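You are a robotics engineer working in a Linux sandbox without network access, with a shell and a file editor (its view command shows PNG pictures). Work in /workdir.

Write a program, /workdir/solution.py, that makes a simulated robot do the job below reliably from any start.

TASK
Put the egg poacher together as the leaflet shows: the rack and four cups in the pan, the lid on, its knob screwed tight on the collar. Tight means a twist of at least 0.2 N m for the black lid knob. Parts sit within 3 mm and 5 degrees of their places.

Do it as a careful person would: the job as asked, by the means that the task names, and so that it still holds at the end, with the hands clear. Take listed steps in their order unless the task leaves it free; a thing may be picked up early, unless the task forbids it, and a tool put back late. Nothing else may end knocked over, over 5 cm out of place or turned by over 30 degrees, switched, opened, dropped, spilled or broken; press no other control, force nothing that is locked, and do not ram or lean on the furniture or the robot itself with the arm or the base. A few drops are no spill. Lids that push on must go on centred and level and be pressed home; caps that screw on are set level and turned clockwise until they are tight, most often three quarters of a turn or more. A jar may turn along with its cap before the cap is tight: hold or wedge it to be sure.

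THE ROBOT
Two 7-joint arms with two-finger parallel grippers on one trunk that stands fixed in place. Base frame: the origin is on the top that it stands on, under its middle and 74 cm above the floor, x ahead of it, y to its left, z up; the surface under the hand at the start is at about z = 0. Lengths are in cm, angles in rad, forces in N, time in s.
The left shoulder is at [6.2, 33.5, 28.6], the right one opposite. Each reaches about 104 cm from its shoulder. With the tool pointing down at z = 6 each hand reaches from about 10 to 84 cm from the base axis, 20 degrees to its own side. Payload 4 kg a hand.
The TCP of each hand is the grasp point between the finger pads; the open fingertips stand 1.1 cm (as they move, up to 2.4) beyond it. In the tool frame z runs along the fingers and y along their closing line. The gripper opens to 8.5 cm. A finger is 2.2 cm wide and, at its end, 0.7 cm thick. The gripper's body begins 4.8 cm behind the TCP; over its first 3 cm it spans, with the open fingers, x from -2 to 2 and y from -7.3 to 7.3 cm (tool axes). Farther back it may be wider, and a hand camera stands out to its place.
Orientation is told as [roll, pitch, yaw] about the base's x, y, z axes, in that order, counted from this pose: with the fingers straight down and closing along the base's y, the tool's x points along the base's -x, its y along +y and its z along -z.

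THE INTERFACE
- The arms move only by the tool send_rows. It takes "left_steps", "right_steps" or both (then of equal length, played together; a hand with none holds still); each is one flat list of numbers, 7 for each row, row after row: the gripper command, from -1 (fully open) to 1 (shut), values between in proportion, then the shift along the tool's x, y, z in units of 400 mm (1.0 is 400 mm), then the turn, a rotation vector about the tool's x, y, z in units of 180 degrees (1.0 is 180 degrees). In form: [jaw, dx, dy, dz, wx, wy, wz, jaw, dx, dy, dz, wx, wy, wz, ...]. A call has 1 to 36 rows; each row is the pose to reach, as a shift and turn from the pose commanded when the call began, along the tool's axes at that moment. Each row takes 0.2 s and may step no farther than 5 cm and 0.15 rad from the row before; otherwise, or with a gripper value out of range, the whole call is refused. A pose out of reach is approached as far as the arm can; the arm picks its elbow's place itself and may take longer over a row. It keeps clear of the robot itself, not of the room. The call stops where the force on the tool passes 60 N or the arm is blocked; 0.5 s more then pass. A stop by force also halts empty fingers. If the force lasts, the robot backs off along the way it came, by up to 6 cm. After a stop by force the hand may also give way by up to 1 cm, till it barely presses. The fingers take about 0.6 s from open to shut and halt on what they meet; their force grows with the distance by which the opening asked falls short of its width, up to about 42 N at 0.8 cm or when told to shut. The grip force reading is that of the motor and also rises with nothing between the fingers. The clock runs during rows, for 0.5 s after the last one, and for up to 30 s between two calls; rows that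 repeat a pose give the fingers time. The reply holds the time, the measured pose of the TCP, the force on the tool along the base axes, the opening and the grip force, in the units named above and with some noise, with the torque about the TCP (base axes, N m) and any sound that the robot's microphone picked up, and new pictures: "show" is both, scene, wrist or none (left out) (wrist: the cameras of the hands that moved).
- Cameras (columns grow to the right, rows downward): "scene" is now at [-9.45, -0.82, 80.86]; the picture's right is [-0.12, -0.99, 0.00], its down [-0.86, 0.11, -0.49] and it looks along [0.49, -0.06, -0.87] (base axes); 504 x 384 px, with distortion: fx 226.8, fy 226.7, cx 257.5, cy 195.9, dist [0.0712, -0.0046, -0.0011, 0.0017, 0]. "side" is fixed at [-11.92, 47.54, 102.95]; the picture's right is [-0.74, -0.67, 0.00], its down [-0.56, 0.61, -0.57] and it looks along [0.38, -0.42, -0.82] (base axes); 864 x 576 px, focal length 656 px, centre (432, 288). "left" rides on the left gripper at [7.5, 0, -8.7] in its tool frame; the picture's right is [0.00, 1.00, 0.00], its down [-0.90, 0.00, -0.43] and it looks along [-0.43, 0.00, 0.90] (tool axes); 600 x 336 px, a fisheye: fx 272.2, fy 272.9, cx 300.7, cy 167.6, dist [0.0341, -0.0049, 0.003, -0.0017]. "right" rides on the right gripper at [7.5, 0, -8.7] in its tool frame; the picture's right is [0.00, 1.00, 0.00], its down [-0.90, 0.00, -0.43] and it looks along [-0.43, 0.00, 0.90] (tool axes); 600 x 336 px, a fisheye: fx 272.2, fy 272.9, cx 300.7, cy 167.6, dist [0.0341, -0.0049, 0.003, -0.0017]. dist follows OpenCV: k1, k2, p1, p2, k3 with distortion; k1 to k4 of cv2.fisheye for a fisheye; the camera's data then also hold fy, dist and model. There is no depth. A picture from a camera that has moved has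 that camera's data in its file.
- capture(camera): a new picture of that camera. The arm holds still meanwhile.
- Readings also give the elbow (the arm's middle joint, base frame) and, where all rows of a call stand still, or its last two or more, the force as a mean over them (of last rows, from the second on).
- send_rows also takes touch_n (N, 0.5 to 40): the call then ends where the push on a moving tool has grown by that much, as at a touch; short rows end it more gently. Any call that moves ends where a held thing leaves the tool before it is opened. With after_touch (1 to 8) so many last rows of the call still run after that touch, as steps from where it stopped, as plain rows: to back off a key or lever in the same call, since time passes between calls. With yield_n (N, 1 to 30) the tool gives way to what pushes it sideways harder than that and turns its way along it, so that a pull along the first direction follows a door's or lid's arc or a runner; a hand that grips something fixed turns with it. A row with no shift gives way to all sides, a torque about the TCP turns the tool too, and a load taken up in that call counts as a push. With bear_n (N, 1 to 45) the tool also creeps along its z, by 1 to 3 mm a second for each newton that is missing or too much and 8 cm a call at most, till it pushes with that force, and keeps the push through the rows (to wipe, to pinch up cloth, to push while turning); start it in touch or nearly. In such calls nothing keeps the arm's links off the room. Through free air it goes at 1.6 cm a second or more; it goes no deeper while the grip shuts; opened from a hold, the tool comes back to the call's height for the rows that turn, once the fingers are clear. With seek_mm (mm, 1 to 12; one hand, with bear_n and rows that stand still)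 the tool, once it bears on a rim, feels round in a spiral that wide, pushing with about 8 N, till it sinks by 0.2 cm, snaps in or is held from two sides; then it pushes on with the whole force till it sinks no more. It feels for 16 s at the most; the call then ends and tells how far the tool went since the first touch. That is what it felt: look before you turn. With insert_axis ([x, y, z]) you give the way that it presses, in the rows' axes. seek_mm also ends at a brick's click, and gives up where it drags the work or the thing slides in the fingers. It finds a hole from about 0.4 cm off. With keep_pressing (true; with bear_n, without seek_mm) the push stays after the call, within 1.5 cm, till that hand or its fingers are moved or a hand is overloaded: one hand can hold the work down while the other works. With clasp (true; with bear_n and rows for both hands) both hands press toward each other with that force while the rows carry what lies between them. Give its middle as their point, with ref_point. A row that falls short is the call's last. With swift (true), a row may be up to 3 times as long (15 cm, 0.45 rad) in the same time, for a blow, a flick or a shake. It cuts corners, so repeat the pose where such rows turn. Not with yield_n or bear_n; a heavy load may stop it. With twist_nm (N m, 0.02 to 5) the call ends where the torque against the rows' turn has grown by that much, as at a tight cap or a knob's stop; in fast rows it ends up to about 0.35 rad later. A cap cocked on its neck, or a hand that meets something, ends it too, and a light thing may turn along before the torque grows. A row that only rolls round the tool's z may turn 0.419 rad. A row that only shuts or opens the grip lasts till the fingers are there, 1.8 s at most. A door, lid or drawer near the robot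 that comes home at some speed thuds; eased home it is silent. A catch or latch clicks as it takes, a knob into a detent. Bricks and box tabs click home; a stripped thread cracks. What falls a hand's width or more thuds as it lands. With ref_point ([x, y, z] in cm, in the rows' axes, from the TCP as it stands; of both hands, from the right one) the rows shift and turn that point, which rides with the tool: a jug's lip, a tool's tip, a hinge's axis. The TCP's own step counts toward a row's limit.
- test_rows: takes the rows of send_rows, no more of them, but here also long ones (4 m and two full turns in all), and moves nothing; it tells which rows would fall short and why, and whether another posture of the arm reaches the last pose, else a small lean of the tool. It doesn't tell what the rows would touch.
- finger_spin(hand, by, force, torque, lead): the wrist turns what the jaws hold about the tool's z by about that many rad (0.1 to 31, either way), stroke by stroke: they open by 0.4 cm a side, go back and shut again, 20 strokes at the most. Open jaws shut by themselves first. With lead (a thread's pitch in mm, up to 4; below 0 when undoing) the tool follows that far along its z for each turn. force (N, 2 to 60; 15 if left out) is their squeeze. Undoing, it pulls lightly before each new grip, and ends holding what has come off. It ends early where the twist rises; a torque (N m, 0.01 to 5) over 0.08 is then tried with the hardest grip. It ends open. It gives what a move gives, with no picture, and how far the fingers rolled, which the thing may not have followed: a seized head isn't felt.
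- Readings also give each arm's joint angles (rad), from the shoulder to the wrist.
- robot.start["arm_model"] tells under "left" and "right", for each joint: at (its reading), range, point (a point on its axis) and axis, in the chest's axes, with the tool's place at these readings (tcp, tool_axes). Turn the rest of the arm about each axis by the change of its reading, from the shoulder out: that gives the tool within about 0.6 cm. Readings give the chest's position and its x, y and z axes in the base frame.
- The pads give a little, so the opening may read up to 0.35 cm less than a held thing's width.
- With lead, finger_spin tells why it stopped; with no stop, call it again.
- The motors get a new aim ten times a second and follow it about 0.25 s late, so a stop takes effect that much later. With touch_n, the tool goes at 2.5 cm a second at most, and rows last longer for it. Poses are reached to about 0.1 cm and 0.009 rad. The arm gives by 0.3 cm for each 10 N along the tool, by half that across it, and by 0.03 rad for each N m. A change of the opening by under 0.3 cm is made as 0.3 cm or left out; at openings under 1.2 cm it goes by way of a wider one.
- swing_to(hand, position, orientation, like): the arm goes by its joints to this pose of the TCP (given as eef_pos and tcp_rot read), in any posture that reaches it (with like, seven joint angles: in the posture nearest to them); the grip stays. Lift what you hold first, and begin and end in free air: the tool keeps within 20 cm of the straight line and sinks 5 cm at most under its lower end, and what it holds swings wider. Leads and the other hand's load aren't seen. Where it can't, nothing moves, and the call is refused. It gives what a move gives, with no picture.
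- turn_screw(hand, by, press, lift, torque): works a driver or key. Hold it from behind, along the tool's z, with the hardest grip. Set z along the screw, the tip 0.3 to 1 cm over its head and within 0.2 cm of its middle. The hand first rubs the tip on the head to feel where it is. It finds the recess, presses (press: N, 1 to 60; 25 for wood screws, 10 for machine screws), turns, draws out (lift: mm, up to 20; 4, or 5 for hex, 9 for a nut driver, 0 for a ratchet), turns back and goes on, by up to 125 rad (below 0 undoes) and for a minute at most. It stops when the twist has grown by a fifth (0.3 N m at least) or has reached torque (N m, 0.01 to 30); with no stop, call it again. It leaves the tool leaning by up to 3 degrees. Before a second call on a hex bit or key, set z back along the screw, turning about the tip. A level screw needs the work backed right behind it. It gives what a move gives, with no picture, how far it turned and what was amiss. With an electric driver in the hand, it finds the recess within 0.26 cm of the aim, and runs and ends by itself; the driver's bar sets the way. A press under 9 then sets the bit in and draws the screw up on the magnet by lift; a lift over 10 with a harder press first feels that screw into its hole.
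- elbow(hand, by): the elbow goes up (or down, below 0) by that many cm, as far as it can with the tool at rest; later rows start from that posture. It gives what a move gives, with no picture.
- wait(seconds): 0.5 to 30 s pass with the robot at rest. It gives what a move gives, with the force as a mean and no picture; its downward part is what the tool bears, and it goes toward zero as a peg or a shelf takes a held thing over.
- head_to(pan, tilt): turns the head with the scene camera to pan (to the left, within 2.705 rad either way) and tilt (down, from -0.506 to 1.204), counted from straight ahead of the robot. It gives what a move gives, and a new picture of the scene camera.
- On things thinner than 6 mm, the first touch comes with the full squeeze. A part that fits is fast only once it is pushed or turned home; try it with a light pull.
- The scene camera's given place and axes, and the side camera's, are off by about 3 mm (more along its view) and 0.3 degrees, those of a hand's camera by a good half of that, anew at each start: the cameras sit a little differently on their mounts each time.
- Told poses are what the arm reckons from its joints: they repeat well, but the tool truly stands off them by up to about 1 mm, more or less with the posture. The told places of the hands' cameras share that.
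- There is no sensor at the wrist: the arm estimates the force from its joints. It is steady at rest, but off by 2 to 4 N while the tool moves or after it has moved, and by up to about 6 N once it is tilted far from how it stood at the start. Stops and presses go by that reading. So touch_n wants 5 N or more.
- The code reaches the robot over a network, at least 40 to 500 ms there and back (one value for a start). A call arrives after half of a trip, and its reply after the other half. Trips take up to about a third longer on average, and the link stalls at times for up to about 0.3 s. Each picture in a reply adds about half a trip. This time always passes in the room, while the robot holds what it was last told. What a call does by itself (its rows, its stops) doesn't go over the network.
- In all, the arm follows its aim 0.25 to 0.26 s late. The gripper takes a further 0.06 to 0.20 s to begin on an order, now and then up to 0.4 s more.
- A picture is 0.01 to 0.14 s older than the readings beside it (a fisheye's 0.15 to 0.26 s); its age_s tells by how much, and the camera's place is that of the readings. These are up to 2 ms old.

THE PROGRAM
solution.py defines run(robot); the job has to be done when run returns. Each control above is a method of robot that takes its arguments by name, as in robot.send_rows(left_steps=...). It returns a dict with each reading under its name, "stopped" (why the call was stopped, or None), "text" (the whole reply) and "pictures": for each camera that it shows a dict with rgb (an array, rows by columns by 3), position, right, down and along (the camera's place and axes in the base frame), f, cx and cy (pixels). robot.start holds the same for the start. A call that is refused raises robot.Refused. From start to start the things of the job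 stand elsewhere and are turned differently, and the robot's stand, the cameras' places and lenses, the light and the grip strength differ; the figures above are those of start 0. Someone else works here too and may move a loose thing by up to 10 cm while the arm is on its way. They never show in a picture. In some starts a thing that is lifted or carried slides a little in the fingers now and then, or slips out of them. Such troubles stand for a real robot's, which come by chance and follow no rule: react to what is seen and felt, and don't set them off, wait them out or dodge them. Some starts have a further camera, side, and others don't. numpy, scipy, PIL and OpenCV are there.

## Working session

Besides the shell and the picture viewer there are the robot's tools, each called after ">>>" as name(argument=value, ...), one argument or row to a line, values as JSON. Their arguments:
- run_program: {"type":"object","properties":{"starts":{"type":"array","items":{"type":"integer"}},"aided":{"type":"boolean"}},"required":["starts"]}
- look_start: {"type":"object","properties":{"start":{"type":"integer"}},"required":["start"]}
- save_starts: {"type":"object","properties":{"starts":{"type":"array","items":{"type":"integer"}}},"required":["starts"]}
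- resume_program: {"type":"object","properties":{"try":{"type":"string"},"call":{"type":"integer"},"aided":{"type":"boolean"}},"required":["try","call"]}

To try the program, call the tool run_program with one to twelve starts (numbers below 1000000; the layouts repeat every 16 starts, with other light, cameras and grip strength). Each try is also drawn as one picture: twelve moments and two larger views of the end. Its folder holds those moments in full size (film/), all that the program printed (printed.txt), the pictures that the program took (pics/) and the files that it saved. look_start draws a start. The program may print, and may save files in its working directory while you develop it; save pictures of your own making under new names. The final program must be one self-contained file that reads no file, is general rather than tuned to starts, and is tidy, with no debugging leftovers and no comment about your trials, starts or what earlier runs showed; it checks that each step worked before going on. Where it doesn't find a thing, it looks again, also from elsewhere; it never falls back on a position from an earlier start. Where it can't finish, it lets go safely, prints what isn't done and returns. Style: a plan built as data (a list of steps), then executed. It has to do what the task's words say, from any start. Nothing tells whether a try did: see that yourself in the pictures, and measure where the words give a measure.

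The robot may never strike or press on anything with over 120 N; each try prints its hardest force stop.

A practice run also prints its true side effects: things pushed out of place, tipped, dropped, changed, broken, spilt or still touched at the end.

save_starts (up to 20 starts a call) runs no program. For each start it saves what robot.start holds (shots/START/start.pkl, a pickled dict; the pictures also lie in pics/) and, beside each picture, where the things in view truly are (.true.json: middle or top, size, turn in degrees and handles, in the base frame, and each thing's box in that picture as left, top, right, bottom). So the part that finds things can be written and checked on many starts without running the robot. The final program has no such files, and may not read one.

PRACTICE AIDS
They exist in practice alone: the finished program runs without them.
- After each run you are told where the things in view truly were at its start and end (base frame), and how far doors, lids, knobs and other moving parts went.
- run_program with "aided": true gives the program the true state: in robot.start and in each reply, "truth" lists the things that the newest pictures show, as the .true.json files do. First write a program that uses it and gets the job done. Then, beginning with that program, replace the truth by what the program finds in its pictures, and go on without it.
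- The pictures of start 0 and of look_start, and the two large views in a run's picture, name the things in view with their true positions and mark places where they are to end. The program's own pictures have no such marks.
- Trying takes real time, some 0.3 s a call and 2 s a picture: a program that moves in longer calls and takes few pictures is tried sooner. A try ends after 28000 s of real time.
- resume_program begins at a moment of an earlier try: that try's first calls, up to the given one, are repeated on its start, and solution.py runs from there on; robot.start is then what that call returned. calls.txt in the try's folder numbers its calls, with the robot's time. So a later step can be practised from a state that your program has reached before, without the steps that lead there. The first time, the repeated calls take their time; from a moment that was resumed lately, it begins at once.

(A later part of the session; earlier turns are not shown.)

```bash
cd /workdir && cat src/i_job.py src/z_plan.py
```

```text
# ---------------------------------------------------------------- the job

TOUCH = 6.0
SEATED = 0.48
STROKE = 3.4
STOP_TWIST = 0.45
TIGHT = 0.2
HOLD_DOWN = 15.0


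class Job(Crew):
    """The handling of the parts. Its steps are survey, add, check, tighten and withdraw."""

    # ------------------------------------------------------------ taking and setting down

    def onto_seats(self, load):
        """The free seats for a load and their costs. Those that only one arm reaches are filled first."""
        kind, base = load.part.kind, self.layout.base_for(load.part.kind)
        targets = base.pose @ self.layout.free_seats(kind)
        costs = -0.08 * np.max([apart(targets.at, hand.arm.shoulder) for hand in self.hands], axis=0)
        if base.kind.name == "pan":
            costs += 5 * dot((targets @ load.grasp).axes[..., 0], heading(base.pose.yaw)) ** 2
        return targets, costs

    def onto_mat(self, load):
        """Poses on bare places of the mat and their costs. A toppled part is turned as far upright as may be."""
        part, axes = load.part, spin(around(12))
        spots = self.layout.free_spots(part, [hand.arm.shoulder for hand in self.hands])
        if not len(spots):
            raise Setback(f"there is no room to set the {part.kind.name} down")
        spots = spots[[0, *np.flatnonzero(apart(spots, spots[0]) > 12)[:1]]]
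        if part.pose.tilt > 0.7:
            yaw, lean = np.array(list(product(around(12), (-1.0, -0.87, -0.7, -0.4, 0.4, 0.7, 0.9, 1.02, 1.13)))).T
            axes = np.vstack([axes, tool_axes(yaw, lean) @ load.grasp.axes.T])
        place, way = np.indices((len(spots), len(axes))).reshape(2, -1)
        targets = self.layout.resting(part, spots[place], axes[way])
        return targets, 2 * place + 8 * targets.tilt

    def set_down_ways(self, hand, load, targets, costs):
        """Ways to bring a load to one of these poses."""
        seated = [load.part, *(self.layout.assembled() if targets.at[0, 2] > 1 else ())]
        rise = self.layout.clear_height(targets.at[0]) - targets.at[0, 2]
        return self.ways(hand, self.space(hand, load.balls(), seated), targets @ load.grasp, rise, costs)

    def pick_ways(self, hand, part, grip, attempt):
        """Ways to take a part with this grip. A stray part is taken where the fingers have the most room."""
        grasps = part.grasps(grip)
        goals, balls = part.pose @ grasps, hand_balls(grip.opening)
        crowding = np.maximum(PART_GAP - clearance(moved(balls, goals), self.layout.posts([part])), 0)
        costs = 3.5 * np.hypot(np.pi - goals.tilt, np.pi - grasps.tilt) + 6 * crowding + self.switch_cost(hand)
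        costs += np.random.default_rng(attempt).uniform(0, min(attempt / 2, 2), len(costs))
        space = self.space(hand, balls, self.layout.parts if part.state == STRAY else [part])
        ways = self.ways(hand, space, goals, self.layout.clear_height(part.pose.at) - part.pose.at[2], costs)
        return [replace(way, load=Load(part, grip, grasps[way.index])) for way in ways]

    def choose(self, part, grips, attempt, onto):
        """Ways to take a part so that it can then be brought to one of the targets that `onto` gives."""
        for hand, grip in product(self.hands, grips):
            onward = {}
            for way in self.pick_ways(hand, part, grip, attempt):
                if way.index not in onward:
                    if sum(map(bool, onward.values())) >= 8 or len(onward) >= 30:
                        break
                    onward[way.index] = self.set_down_ways(hand, way.load, *onto(way.load))
                if onward[way.index]:
                    way.cost += min(last.cost + 0.35 * (np.abs(last.posture - way.posture).max()
                                                        - np.abs(last.posture - hand.posture).max())
                                    for last in onward[way.index])
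                    yield way

    def take(self, ways):
        """Picks a part up, with a last look from just above it."""
        way = self.go(ways)
        hand, part, grip, goal = way.hand, way.load.part, way.load.grip, way.load.part.pose @ way.load.grasp
        hand.jaws(grip.opening)
        along_pads = unit(UP - goal.axes[2, 1] * goal.axes[:, 1])
        above = part.posts()[:, 2].max() - bottom(moved(hand.balls(), goal)) + 2.5
        hand.line(goal.shifted(above * along_pads))
        if part.state == LOOSE and self.layout.track(part, self.view(hand.side)) > 1.2:
            raise Setback(f"the {part.kind.name} has been moved")
        goal, part.state = part.pose @ way.load.grasp, STRAY
        hand.line(goal.shifted((above - 1) * along_pads))
        if hand.line(goal, stride=0.5, touch_n=TOUCH + 2) and hand.pose.at[2] > goal.at[2] + 0.3:
            raise Setback(f"the fingers met something above the {part.kind.name}")
        hand.jaws(grip.squeeze)
        if not hand.holds(grip):
            raise Setback(f"the fingers did not close on the {part.kind.name}")
        hand.load, part.state = Load(part, grip, part.pose.inverse() @ hand.pose), HELD
        hand.line(hand.pose.shifted(2 * UP), stride=0.7)
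        return hand

    def gauge(self, hand):
        """Measures how the load sits in the fingers, and gives the view that this was read from."""
        view, part = self.view(hand.side), hand.load.part
        guesses = (part.pose.shifted(slide * hand.pose.axes[:, 0]) for slide in (0.0, -0.8, 0.8, -1.6, 1.6))
        fits = (fit_free(view, part.kind.looks, guess, hand.pose.axes, through_load=True) for guess in guesses)
        found = next(fits)
        if found.support < 0.7:
            found = best_of([found, *fits])
        if found.support > 0.5:
            part.pose, hand.load.grasp = found.pose, found.pose.inverse() @ hand.pose
        return view

    def lower(self, hand, target):
        """Lowers the load onto its target till it touches, and tells how far above the target it rests."""
        goal = target @ hand.load.grasp
        hand.line(Pose(np.array([*goal.at[:2], hand.pose.at[2]]), goal.axes))
        self.rig.rest()
        hand.line(goal.shifted(-0.7 * UP), stride=0.25, touch_n=TOUCH)
        return hand.pose.at[2] - goal.at[2]

    def let_go(self, hand):
        load, hand.load = hand.load, None
        load.part.state = STRAY
        hand.jaws(load.grip.release)
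        hand.line(hand.pose.shifted(2.5 * UP), stride=0.8)
        self.rise(hand)

    def set_aside(self, hand):
        """Sets the load down on a bare place of the mat."""
        part = hand.load.part
        targets, costs = self.onto_mat(hand.load)
        target = targets[self.go(self.set_down_ways(hand, hand.load, targets, costs)).index]
        hand.line((target @ hand.load.grasp).shifted(2.5 * UP), stride=0.5, touch_n=TOUCH + 4)
        short = self.lower(hand, target)
        self.let_go(hand)
        if target.tilt < 0.1 and abs(short) < SEATED:
            part.pose, part.state = part.pose.level(0.0), LOOSE

    def find(self, kind, attempt):
        """A part of this kind, freshly seen. Stray ones come first, then those that lie in the open."""
        if kind in self.layout.lacking():
            self.search()
        for part in self.layout.known(kind, STRAY):
            self.hunt(part, attempt)
            return part
        feet = self.robot_balls()[self.robot_balls()[:, 2] < 3]
        loose = sorted(self.layout.known(kind, LOOSE), key=lambda part: -apart(feet, part.pose.at).min())
        if not loose:
            raise Setback(f"no {kind.name} is in sight")
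        part = loose[attempt // 3 % len(loose)]
        self.inspect(part, attempt)
        return part

    def fetch(self, kind, attempt):
        """Takes a part of this kind, first standing it in the open if no hand can take it as its seat needs."""
        for again in range(4):
            part = self.find(kind, attempt + again)
            ways = list(self.choose(part, [kind.grip], attempt, self.onto_seats)) if part.state == LOOSE else []
            if ways:
                hand = self.take(ways)
                self.gauge(hand)
                return hand
            on_poacher = apart(part.pose.at, self.layout.landmark().pose.at) < KINDS["pan"].radius + kind.radius + 1
            self.set_aside(self.take(self.choose(part, kind.rough_grips, attempt, self.onto_mat)))
            if on_poacher:
                self.inspect(self.layout.landmark(), attempt)
        raise Setback(f"no hand can bring the {kind.name} to its seat")

    def seat(self, hand):
        """Sets the load into its place, after a look at it and at what it goes onto."""
        part = hand.load.part
        base, seats = self.layout.base_for(part.kind), self.layout.free_seats(part.kind)
        seat = seats[self.go(self.set_down_ways(hand, hand.load, *self.onto_seats(hand.load))).index]
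        above = max(member.posts()[:, 2].max() for member in self.layout.assembled()) + 0.9
        hand.line((base.pose @ seat).level(above) @ hand.load.grasp)
        if self.layout.track(self.layout.landmark(), self.gauge(hand)) > 1.5:
            raise Setback("the pan has been moved")
        short = self.lower(hand, base.pose @ seat)
        if short > SEATED and part.kind.onto == "lid":
            hand.rows(2, bear_n=8, seek_mm=4, insert_axis=(hand.pose.axes.T @ -UP).tolist())
            short = self.lower(hand, part.pose.level((base.pose @ seat).at[2]))
        if abs(short) > SEATED:
            raise Setback(f"the {part.kind.name} came to rest {short:+.1f} cm off its seat's height")
        self.let_go(hand)
        self.layout.confirm(part, base.pose @ seat, self.view(hand.side))

    # ------------------------------------------------------------ screwing

    def sweep(self, hand, posture):
        """The postures that a stroke about this one goes through."""
        q, tool, postures = np.array([posture, posture]), hand.arm.forward(posture[None])[0][0], [posture]
        for angle in np.linspace(0, STROKE / 2, 5)[1:]:
            q = hand.arm.follow(q, Pose(tool.at, spin(np.array([angle, -angle])) @ tool.axes))[0]
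            postures += list(q)
        return np.array(postures)

    def steadying_poses(self):
        """Poses in which slanting fingers rest on the glass near the lid's rim, and the cost of each."""
        side, slant = np.array(list(product(around(24), (0.0, -0.4, 0.4, -0.8, 0.8)))).T
        axes = tool_axes(side + slant + np.pi, np.full(len(side), -np.pi / 4))
        corner = self.layout.landmark().pose.at + 8.5 * heading(side) + 3.5 * UP
        return Pose(corner - PAD_HALF * axes[..., 0] - tip_reach(1.5) * axes[..., 2], axes), 1.5 * np.abs(slant)

    def share_out(self, at):
        """Chooses how one hand turns the knob from this place, and the ways for the other to steady the lid."""
        options, rise = [], HEADROOM + 2
        rests, costs = self.steadying_poses()
        goals = Pose(np.tile(at, (24, 1)), tool_axes(around(24)))
        for hand in self.hands:
            space = self.space(hand, hand_balls(KNOB_GRIP.opening), self.layout.assembled())
            ways = [way for way in self.ways(hand, space, goals, rise, np.zeros(24)) if abs(way.posture[6]) < 0.6]
            for way in ways[:6]:
                swept = self.sweep(hand, hand.arm.follow(way.posture[None], goals[way.index])[0][0])
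                if hand.arm.within(swept).all() and space.slack(swept).min() > 0:
                    helper = self.other(hand)
                    beside = self.space(helper, hand_balls(1.5), self.layout.assembled(), np.vstack([swept, way.posture]))
                    helps = self.ways(helper, beside, rests, rise, costs)
                    if helps:
                        options.append((way.cost + helps[0].cost, way, helps))
        if not options:
            raise Setback("the arms cannot turn the knob and hold the lid")
        return min(options, key=lambda option: option[0])[1:]

    def steady(self, helps):
        """Rests one hand on the lid; gives that hand and its upward force reading in free air."""
        way = self.go(helps)
        hand, rest = way.hand, self.steadying_poses()[0][way.index]
        hand.jaws(1.5)
        hand.line(rest.shifted(1.5 * UP))
        self.rig.rest()
        free = hand.reading("wrist_force")[2]
        if not hand.line(rest.shifted(-UP), stride=0.25, touch_n=TOUCH) or abs(hand.pose.at[2] - rest.at[2]) > 0.8:
            raise Setback("the helping hand did not come to rest on the lid")
        return hand, free

    def press(self, hand, free):
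        """Holds lid and pan down. Any stop of a move takes this push away, so it is renewed as needed."""
        for _ in range(5):
            short = HOLD_DOWN - (hand.reading("wrist_force")[2] - free)
            if short < 3:
                return
            hand.rows(3, hand.pose.axes.T @ (-min(short / 18, 0.6) * UP))
        raise Setback("the helping hand gets no hold on the lid")

    def twist(self, hand):
        self.rig.rest()
        return hand.reading("moment")[2]

    def turn_knob(self, hand, helper, free):
        """Turns stroke by stroke. The knob is tight when it stops a second stroke too and bears a firm twist."""
        middle, idle, stops = hand.pose, [], 0
        for _ in range(14):
            self.press(helper, free)
            hand.roll(-STROKE / 2 - middle.turn_to(hand.pose) @ middle.axes[:, 2], 0.4)
            hand.jaws(0.0)
            if not hand.holds(KNOB_GRIP):
                raise Setback("the fingers did not close on the knob")
            idle.append(self.twist(hand))
            stops = stops + 1 if hand.roll(STROKE, 0.15, twist_nm=STOP_TWIST) else 0
            borne = []
            if stops > 1:
                self.press(helper, free)
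                for _ in range(4):
                    hand.roll(0.04, 0.03)
                    borne.append(self.twist(hand))
            hand.jaws(KNOB_GRIP.release)
            idle.append(self.twist(hand))
            if borne and np.mean(borne[1:]) - np.mean(idle) > TIGHT:
                return
            if stops > 4:
                break
        raise Setback("the knob did not get tight")

    # ------------------------------------------------------------ the steps

    def survey(self, attempt):
        """Makes out the room, the pan and the parts."""
        if attempt:
            self.rig.call("head_to", pan=0.3 * np.sin(2.4 * attempt), tilt=1.0)
        self.layout = Layout(find_room([self.view(camera) for camera in self.rig.cameras]))
        self.search()
        if KINDS["pan"] in self.layout.lacking():
            raise Setback("the pan is not in sight")
        self.inspect(self.layout.landmark(), attempt)

    def add(self, attempt, name, count=1):
        """Brings parts of this kind into their places till so many sit there."""
        kind = KINDS[name]
        for hand in self.hands:
            if hand.load and (hand.load.grip is not kind.grip or attempt % 3 == 0):
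                self.set_aside(hand)
                self.inspect(self.layout.landmark(), attempt)
        while len(self.layout.known(kind, PLACED)) < count:
            self.seat(next((hand for hand in self.hands if hand.load), None) or self.fetch(kind, attempt))

    def check(self, attempt, name):
        """Sees to it that the parts of this kind all still sit in their places."""
        kind = KINDS[name]
        self.add(attempt, name, kind.count)
        view = self.inspect(self.layout.landmark(), attempt)
        for part in self.layout.known(kind):
            self.layout.confirm(part, part.pose, view)

    def tighten(self, attempt):
        lid = self.layout.landmark()
        if attempt:
            self.inspect(lid, attempt)
        hold = (KINDS["knob"].seats[0].at[2] + 0.3 + tip_reach(KNOB_GRIP.width)) * UP
        way, helps = self.share_out(lid.pose.at + hold)
        helper, free = self.steady(helps)
        self.press(helper, free)
        hand = self.go([way], alone=False).hand
        hand.jaws(KNOB_GRIP.opening)
        if self.layout.track(lid, self.view(hand.side)) > 1.5:
            raise Setback("the pan has been moved")
        goal = Pose(lid.pose.at + hold, tool_axes(around(24)[way.index]))
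        hand.line(goal.shifted(2.5 * UP))
        if hand.line(goal, stride=0.5, touch_n=TOUCH + 2) and hand.pose.at[2] > goal.at[2] + 0.3:
            raise Setback("the fingers met something above the knob")
        self.turn_knob(hand, helper, free)
        self.rise(hand)
        self.rise(helper)

    def withdraw(self, attempt):
        """Sets down whatever is still held and parks the arms."""
        for hand in self.hands:
            if hand.load:
                self.set_aside(hand)
        if self.layout:
            self.park_both()

    def recover(self):
        """Frees the hands from whatever they touch, keeping hold of a load."""
        for hand in self.hands:
            if not hand.load and hand.reading("grasp_force") > 3:
                hand.jaws(hand.width + 1.2)
            if self.layout:
                self.rise(hand)

# ---------------------------------------------------------------- the plan

@dataclass(frozen=True)
class Step:
    what: str
    action: object
    arguments: tuple = ()
    attempts: int = 12


PLAN = [
    Step("find the pan and the parts", Job.survey),
    Step("set the rack into the pan", Job.add, ("rack",)),
    *(Step(f"set cup {number} into the rack", Job.add, ("cup", number)) for number in (1, 2, 3, 4)),
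    Step("see that all four cups sit in the rack", Job.check, ("cup",)),
    Step("put the lid on", Job.add, ("lid",)),
    Step("put the collar on the lid's stud", Job.add, ("collar",)),
    Step("put the knob on the stud", Job.add, ("knob",)),
    Step("screw the knob tight", Job.tighten, attempts=3),
]
FINISH = Step("let go and take the hands away", Job.withdraw, attempts=3)


def carry_out(job, step):
    for attempt in range(step.attempts):
        try:
            if attempt:
                job.recover()
            step.action(job, attempt, *step.arguments)
            return True
        except Setback as setback:
            print(f"{step.what}: {setback}")
    return False


def run(robot):
    job, to_do = Job(robot), list(PLAN)
    while to_do and carry_out(job, to_do[0]):
        to_do.pop(0)
    if not carry_out(job, FINISH):
        to_do.append(FINISH)
    print("Not done: " + "; ".join(step.what for step in to_do) if to_do else "The egg poacher is put together.")
```

```bash
cd /workdir && cat build.sh dev/w_log.py dev/w_cmp.py dev/w_drop.py dev/ed.py dev/fake.py dev/story.py; ls dev runs; nproc
```

```text
#!/bin/sh
# usage: build.sh [extra files appended]
cd /workdir; cat src/[a-z]_*.py "$@" > solution.py; python3 -c "import ast;ast.parse(open('solution.py').read())"; wc -l solution.py


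# ======== dev wrapper: logging
import pickle, time as _time
REC = []
LOG = open("log.txt", "w")
def log(*a):
    print(*a, file=LOG, flush=True)
np.set_printoptions(precision=2, suppress=True, linewidth=200)
_call = Rig.call
def call(self, control, **a):
    try:
        r = _call(self, control, **a)
    except Setback as e:
        log("REFUSED", control, str(e)[:300]); raise
    self.n = getattr(self, "n", 0) + 1
    side = a.get("hand") or next((k[:-6] for k in a if k.endswith("_steps")), None)
    if side:
        self.side = side
        g = {k: v for k, v in a.items() if k in ("touch_n", "twist_nm")}
        extra = np.abs(np.array(a["like"]) - r[side + "_joint angles"]).max().round(2) if "like" in a else len(a[side + "_steps"]) // 7
        log(self.n, r["time_s"], control[:5], side[0], extra, g or "", r[side + "_eef_pos"], r[side + "_tcp_rot"], "w", r[side + "_gripper_width"], r[side + "_grasp_force"],
            "F", r[side + "_wrist_force"], "Mz", r[side + "_moment"][2], (r["stopped"] or "")[:90], {k: v for k, v in r.items() if "sound" in k or "hear" in k} or "")
    elif control == "wait" and getattr(self, "side", None) and getattr(self, "screwing", 0):
        log(self.n, "   rest Mz", r[self.side + "_moment"][2], "F", r["left_wrist_force"], r["right_wrist_force"])
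    if control == "capture":
        self.truth = r.get("truth")
        self.keep(a["camera"], r["pictures"][a["camera"]])
    return r
def keep(self, cam, p):
    J = self.job
    REC.append(dict(n=getattr(self, "n", 0), cam=cam, pic={**p, "rgb": cv2.imencode(".png", np.asarray(p["rgb"]))[1]}, truth=self.truth, tags=[],
                    state={k: v for k, v in self.state.items() if k not in ("pictures", "text", "truth")},
                    loads={h.side: (h.load.part.kind.name, h.load.grasp.at, h.load.grasp.axes) for h in J.hands if h.load}))
Rig.call, Rig.keep = call, keep
_init = Job.__init__
def init(self, robot):
    _init(self, robot); self.rig.job = self; self.rig.truth = robot.start.get("truth")
    for cam, p in robot.start["pictures"].items(): self.rig.keep(cam, p)
Job.__init__ = init
_carry = carry_out
def carry_out(job, step):
    log("=====", step.what, job.rig.state["time_s"])
    job.rig.screwing = "screw" in step.what
    return _carry(job, step)
_sinit = Setback.__init__
def sinit(self, *a):
    _sinit(self, *a); log("!!!!! SETBACK", *a)
Setback.__init__ = sinit
_run = run
def run(robot):
    t0 = _time.time()
    try:
        _run(robot)
    finally:
        pickle.dump(REC, open("rec.pkl", "wb")); print("real s", round(_time.time() - t0), "sim", REC[-1]["state"]["time_s"])
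def true_of(rig, kind, near):
    T = [t for t in rig.truth or () if t["name"].split()[-1] == kind.name and ("poach" in t["name"] or " lid " in t["name"])]
    if not T: return None
    t = min(T, key=lambda t: apart(t["centre"], near.at))
    period = {"pan": np.pi, "rack": np.pi / 2, "cup": 2 * np.pi}.get(kind.name)
    yaw = near.yaw + (wrap(np.radians(t["yaw"]) - near.yaw, period) if period else 0)
    p = Pose(np.array([*t["centre"][:2], t["centre"][2] - kind.top / 2]), spin(yaw)); p.t = t
    return p


# ======== dev wrapper: beliefs against the truth (logging only)
JOB = []
_init2 = Job.__init__
def init2(self, robot):
    _init2(self, robot); JOB.append(self)
Job.__init__ = init2
def compare(what, part, extra=""):
    p = true_of(JOB[0].rig, part.kind, part.pose)
    if p is None:
        log("   ", what, part.kind.name, part.pose.at, "NOT IN TRUTH", extra); return
    REC[-1]["tags"].append((what, part.kind.name, p.at, p.yaw))
    log("   ", what, part.kind.name, "true", p.at, "belief-true", part.pose.at - p.at, "yaw", round(float(np.degrees(wrap(part.pose.yaw - p.yaw))), 1),
        "tilt", round(float(np.degrees(part.pose.tilt)), 1), "/", p.t["tilt"], extra)
FITS = []
def logged(f):
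    def g(*a, **k):
        r = f(*a, **k); FITS.append(f"({r.shown:.2f} {r.support:.2f} {r.doubt:.2f})"); return r
    return g
fit_standing, fit_free = logged(fit_standing), logged(fit_free)
def watch(cls, name, pick):
    f = getattr(cls, name)
    def g(self, *a, **k):
        FITS.clear(); part = pick(*a)
        before = part.pose.at
        try:
            return f(self, *a, **k)
        finally:
            compare(name, part, f"moved {part.pose.at - before} fits " + " ".join(FITS))
    setattr(cls, name, g)
watch(Layout, "track", lambda part, *a: part)
watch(Layout, "confirm", lambda part, *a: part)
watch(Job, "gauge", lambda hand: hand.load.part)
def watch_found(name):
    f = getattr(Layout, name)
    def g(self, *a):
        old = list(self.parts); f(self, *a)
        log("   ", name, [(p.kind.name, p.pose.at.round(1).tolist()) for p in self.parts if p not in old], "lacking", [k.name for k in self.lacking()])
    setattr(Layout, name, g)
watch_found("discover")
_locate = Layout.locate
def locate(self, part, place, views):
    f = _locate(self, part, place, views); mid = f.pose.place([part.kind.top / 2 * UP])[0]
    T = [t for r in REC[-3:] for t in r["truth"] or () if t["name"].split()[-1] == part.kind.name and ("poach" in t["name"] or " lid " in t["name"])]
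    t = min(T, key=lambda t: np.linalg.norm(t["centre"] - mid)) if T else None
    REC[-1]["tags"].append(("locate", part.kind.name, place, [(p.kind.name, p.pose.at, p.pose.axes, p.state, p is part) for p in self.parts]))
    log("    locate", part.kind.name, "near", place, "support %.2f" % f.support, "mid", mid, "tilt/yaw", np.degrees([f.pose.tilt, f.pose.yaw]).round(), "true", t and (t["centre"], t["tilt"], t["yaw"]))
    return f
Layout.locate = locate
_take = Job.take
def take(self, ways):
    h = _take(self, ways); log("    took", h.load.part.kind.name, "grip", h.load.grip.width, "reads", h.width, h.reading("grasp_force"), "lean %.2f" % (np.pi - h.pose.tilt), "tilt %.2f" % h.load.part.pose.tilt); return h
Job.take = take
_lower = Job.lower
def lower(self, hand, target):
    s = _lower(self, hand, target); log("    lowered", target.at, "tilt %.2f" % target.tilt, "short %.2f" % s); return s
Job.lower = lower


# ======== dev wrapper: forced drops
_seat = Job.seat
def seat(self, hand):
    if not hasattr(self, "drops"):
        rng = self.rng = np.random.default_rng(int(1e3 * abs(sum(self.rig.robot.start["left_eef_pos"]) + sum(self.rig.robot.start["pictures"]["scene"]["position"]))) + SEED)
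        self.drops = DROPS(rng); log("DROPS", self.drops)
    part, rng = hand.load.part, self.rng
    how = self.drops.pop((part.kind.name, len(self.layout.known(part.kind, PLACED))), None)
    if how:
        if how == "tumble":
            spots = self.layout.free_spots(part, [h.arm.shoulder for h in self.hands])[:12]
            i, yaw = np.indices((len(spots), 12)).reshape(2, -1)
            goals = Pose(spots[i] + 18 * UP, tool_axes(around(12)[yaw], np.full(len(i), 1.75))); down = 9.5
        else:
            reach = {"rack": (2, 8), "lid": (2, 9), "cup": (0, 9.5), "collar": (2, 8), "knob": (2, 7)}[part.kind.name]
            at = self.layout.landmark().pose.at * [1, 1, 0] + rng.uniform(*reach) * heading(rng.uniform(0, 7))
            goals = Pose(np.tile(at + self.layout.clear_height(at) * UP, (24, 1)), spin(around(24))) @ hand.load.grasp; down = 0
        self.go(self.ways(hand, self.space(hand, hand.load.balls(), [part]), goals, 0.0, np.zeros(len(goals.at))))
        if down: hand.line(hand.pose.shifted(-down * UP))
        log("    DROPPING", part.kind.name, how, part.pose.at)
        hand.jaws(hand.load.grip.opening)
    _seat(self, hand)
Job.seat = seat
SEED = 0
def DROPS(rng):
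    d = {("cup", 0): "tumble", ("cup", int(rng.integers(1, 3))): "over", ("cup", 3): "over", ("knob", 0): str(rng.choice(["tumble", "over"]))}
    for k in ("rack", "lid", "collar"):
        if rng.random() < 0.5: d[k, 0] = "over"
    return d
PLAN.pop()
def sub(path, old, new, count=1):
    path='/workdir/src/'+path
    s = open(path).read()
    assert s.count(old) == count, (path, old[:60], s.count(old))
    open(path, 'w').write(s.replace(old, new))
def between(path, a, b, new):
    """replace from the start of a up to (not including) b; b=None: to the end"""
    path='/workdir/src/'+path
    s = open(path).read()
    assert s.count(a) == 1, (path, a, s.count(a))
    i = s.index(a); j = len(s) if b is None else s.index(b, i + 1)
    open(path, 'w').write(s[:i] + new + s[j:])
"""kinematic stand-in for the robot, for testing the planning"""
from L import *
import L,os
class Fake:
    class Refused(Exception): pass
    def __init__(s,st):
        s.start=st; s.A=arms(st); s.q={h:np.array(st[h+'_joint angles']) for h in SIDES}; s.w={h:8.5 for h in SIDES}; s.t=0; s.n=0; s.want=None; s.log=[]; s.turn=0; s.M=0
    def reply(s,stopped=None):
        r={'stopped':stopped,'pictures':{c:None for c in('left','right','scene')},'time_s':s.t}
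        for h in SIDES:
            t=s.A[h].forward(s.q[h][None])[0][0]
            r.update({h+'_eef_pos':t.at,h+'_tcp_rot':Rotation.from_matrix(t.axes@TOOL_DOWN).as_euler('xyz'),h+'_joint angles':s.q[h],h+'_gripper_width':s.w[h],h+'_moment':[0,0,s.M],h+'_wrist_force':[0,0,0]})
        return r
    def wait(s,seconds): s.t+=seconds+.3; return s.reply()
    def capture(s,camera): s.t+=.4; return s.reply()
    def swing_to(s,hand,position,orientation,like):
        d=np.abs(np.array(like)-s.q[hand]).max(); s.t+=d/.35+1; s.q[hand]=np.array(like); s.n+=1; s.log.append(f'{hand[0]}{d:.1f}'); return s.reply()
    def send_rows(s,touch_n=None,twist_nm=None,**k):
        (key,v),=k.items(); h=key.split('_')[0]; v=np.reshape(v,(-1,7)); assert len(v)<=36
        t=s.A[h].forward(s.q[h][None])[0][0]; stopped=None
        if touch_n and s.short: v[:,1:4]*=1-s.short/np.linalg.norm(v[-1,1:4]*40); stopped='touch'; s.short=0
        for r in v:
            g=t@Pose(r[1:4]*40,turn(r[4:]*np.pi)); s.q[h]=s.A[h].follow(s.q[h][None],g)[0][0]
        w=(1-v[-1,0])/2*8.5; s.w[h]=s.want if w==0 or abs(w-6)<1e-6 else w; s.M=s.M*(w==0)
        if twist_nm:
            s.turn+=v[-1,6]*np.pi
            if s.turn>25: stopped='twist'; s.M=.6
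        s.t+=.2*len(v)+.8+(.5 if len(v)==1 else 0); return s.reply(stopped)
    short=0
def play(st,T,verbose=False):
    F=Fake(st)
    L.find_room=lambda views:true_room(T)
    def discover(self,views):
        if not self.parts: self.parts=[Part(KINDS[t['kind']],Pose(np.array([*t['centre'][:2],0.]),spin(np.radians(t['yaw']))),PLACED if t['kind']=='pan' else LOOSE) for t in T if t['kind'] in KINDS]
        else: return
        if os.environ.get('TOPPLE'):
            rng=np.random.default_rng(int(T[0]['centre'][0]*10)); tilts=[2.88,1.1,2.88,0.5,np.pi]
            for p,tilt in zip(self.known(KINDS['cup'])+self.known(KINDS['knob']),tilts):
                p.pose=self.resting(p,p.pose.at[None],(turn(tilt*heading(rng.uniform(0,7)))@p.pose.axes)[None])[0]; p.state=STRAY
    def confirm(self,part,target,view): part.pose,part.state=target,PLACED
    Layout.discover=discover; Layout.track=lambda *a,**k:0; Job.gauge=lambda *a:0; Layout.confirm=confirm; Crew.view=lambda *a:F.wait(1); Job.press=lambda *a:0
    def take(self,ways):
        h=O['take'](self,ways); part,grip=h.load.part,h.load.grip
        F.log.append(f"[{part.kind.name}{'' if grip is part.kind.grip else '*%.1f'%grip.width} {h.side[0]} {np.pi-h.pose.tilt:.2f}]"); return h
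    def go(self,ways,alone=True):
        w=O['go'](self,ways,alone)
        if w.load: F.want=w.load.grip.width
        return w
    def hunt(self,part,attempt):
        if part.pose.tilt<.99 and part.pose.at[2]<3: part.pose,part.state=part.pose.level(0.),LOOSE
    def let_go(self,hand):
        if hand.load.grip is not hand.load.part.kind.grip: F.log.append(f"[down {np.pi-hand.pose.tilt:.2f} tilt {hand.load.part.pose.tilt:.2f} z {bottom(moved(hand_balls(hand.width),hand.pose)):.1f}]")
        O['let_go'](self,hand)
    Job.go=go; Job.hunt=hunt; Job.let_go=let_go
    def lower(self,hand,target): F.short=.7; return O['lower'](self,hand,target)
    def steady(self,helps): F.short=1; F.want=3.55; return O['steady'](self,helps)
    Job.take=take; Job.lower=lower; Job.steady=steady
    t0=time.time(); run(F); print(f'   sim {F.t:.0f}s cpu {time.time()-t0:.0f}s swings {F.n}',' '.join(l for l in F.log if verbose or l[0]=='['))
O={k:getattr(Job,k) for k in('take','lower','steady','go','let_go')}
if __name__=='__main__':
    for s in map(int,sys.argv[1:]):
        print(s,end=' '); play(start(s),truth(s),len(sys.argv)<4)
import sys,re
# compact story of a run: setbacks, drops, locates, rough takes
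for d in sys.argv[1:]:
    print('##',d); out=[]
    for l in open(d+'/log.txt'):
        l=re.sub(r'(?<=\[) +| +(?= )','',l.strip())
        if l.startswith('====='): out.append('='+re.sub(r'===== (set|put|see) (the )?| into.*?(?= \d)| on( the.*?)?(?= \d)','',l)[:40])
        elif re.match('!!!|DROPP|locate|REFUSED',l): out.append(l.replace('!!!!! SETBACK','!!')[:150])
        elif l.startswith('took') and (float(l.split()[-1])>0.12 or l.split()[3] in('0.75','6.65')): out.append(l)
        elif l.startswith('lowered') and (float(l.split()[-3])>0.05 or abs(float(l.split()[-1]))>.48): out.append(l)
    print('\n'.join(o for i,o in enumerate(out) if not(o[0]=='=' and i+1<len(out) and out[i+1][0]=='=')))
dev:
L.py
cam.py
cmp.py
conf.pkl
ed.py
ev.sh
exp0.py
face.pkl
fake.py
kin0.py
lib0.py
loc16.pkl
mkconf.py
mkface.py
mkloc.py
mont.py
o0
o1
prof.py
slips.py
story.py
t.py
t1.py
t10.py
t11.py
t12.py
t13.py
t14.py
t15.py
t16.py
t17.py
t18.py
t19.py
t2.py
t20.py
t21.py
t22.py
t23.py
t24.py
t25.py
t26.py
t27.py
t28.py
t29.py
t3.py
t30.py
t31.py
t32.py
t33.py
t34.py
t35.py
t36.py
t37.py
t38.py
t39.py
t4.py
t40.py
t41.py
t5.py
t6.py
t7.py
t8.py
t9.py
tq.sh
tune.py
v0.py
w_cmp.py
w_drop.py
w_log.py
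w_truth.py

runs:
002_start8
003_start4
004_start8
005_start24
005_start40
005_start8
006_start24
007_start24
008_start24
009_start24
010_start24
011_start0
011_start6
014_start1
014_start12
014_start2
014_start3
014_start4
014_start5
015_start56
015_start57
015_start58
015_start59
015_start61
015_start62
015_start63
015_start64
015_start66
015_start69
015_start70
015_start71
016_start16
016_start17
016_start18
016_start19
016_start20
016_start21
016_start22
016_start23
016_start25
016_start26
016_start27
016_start28
2
```

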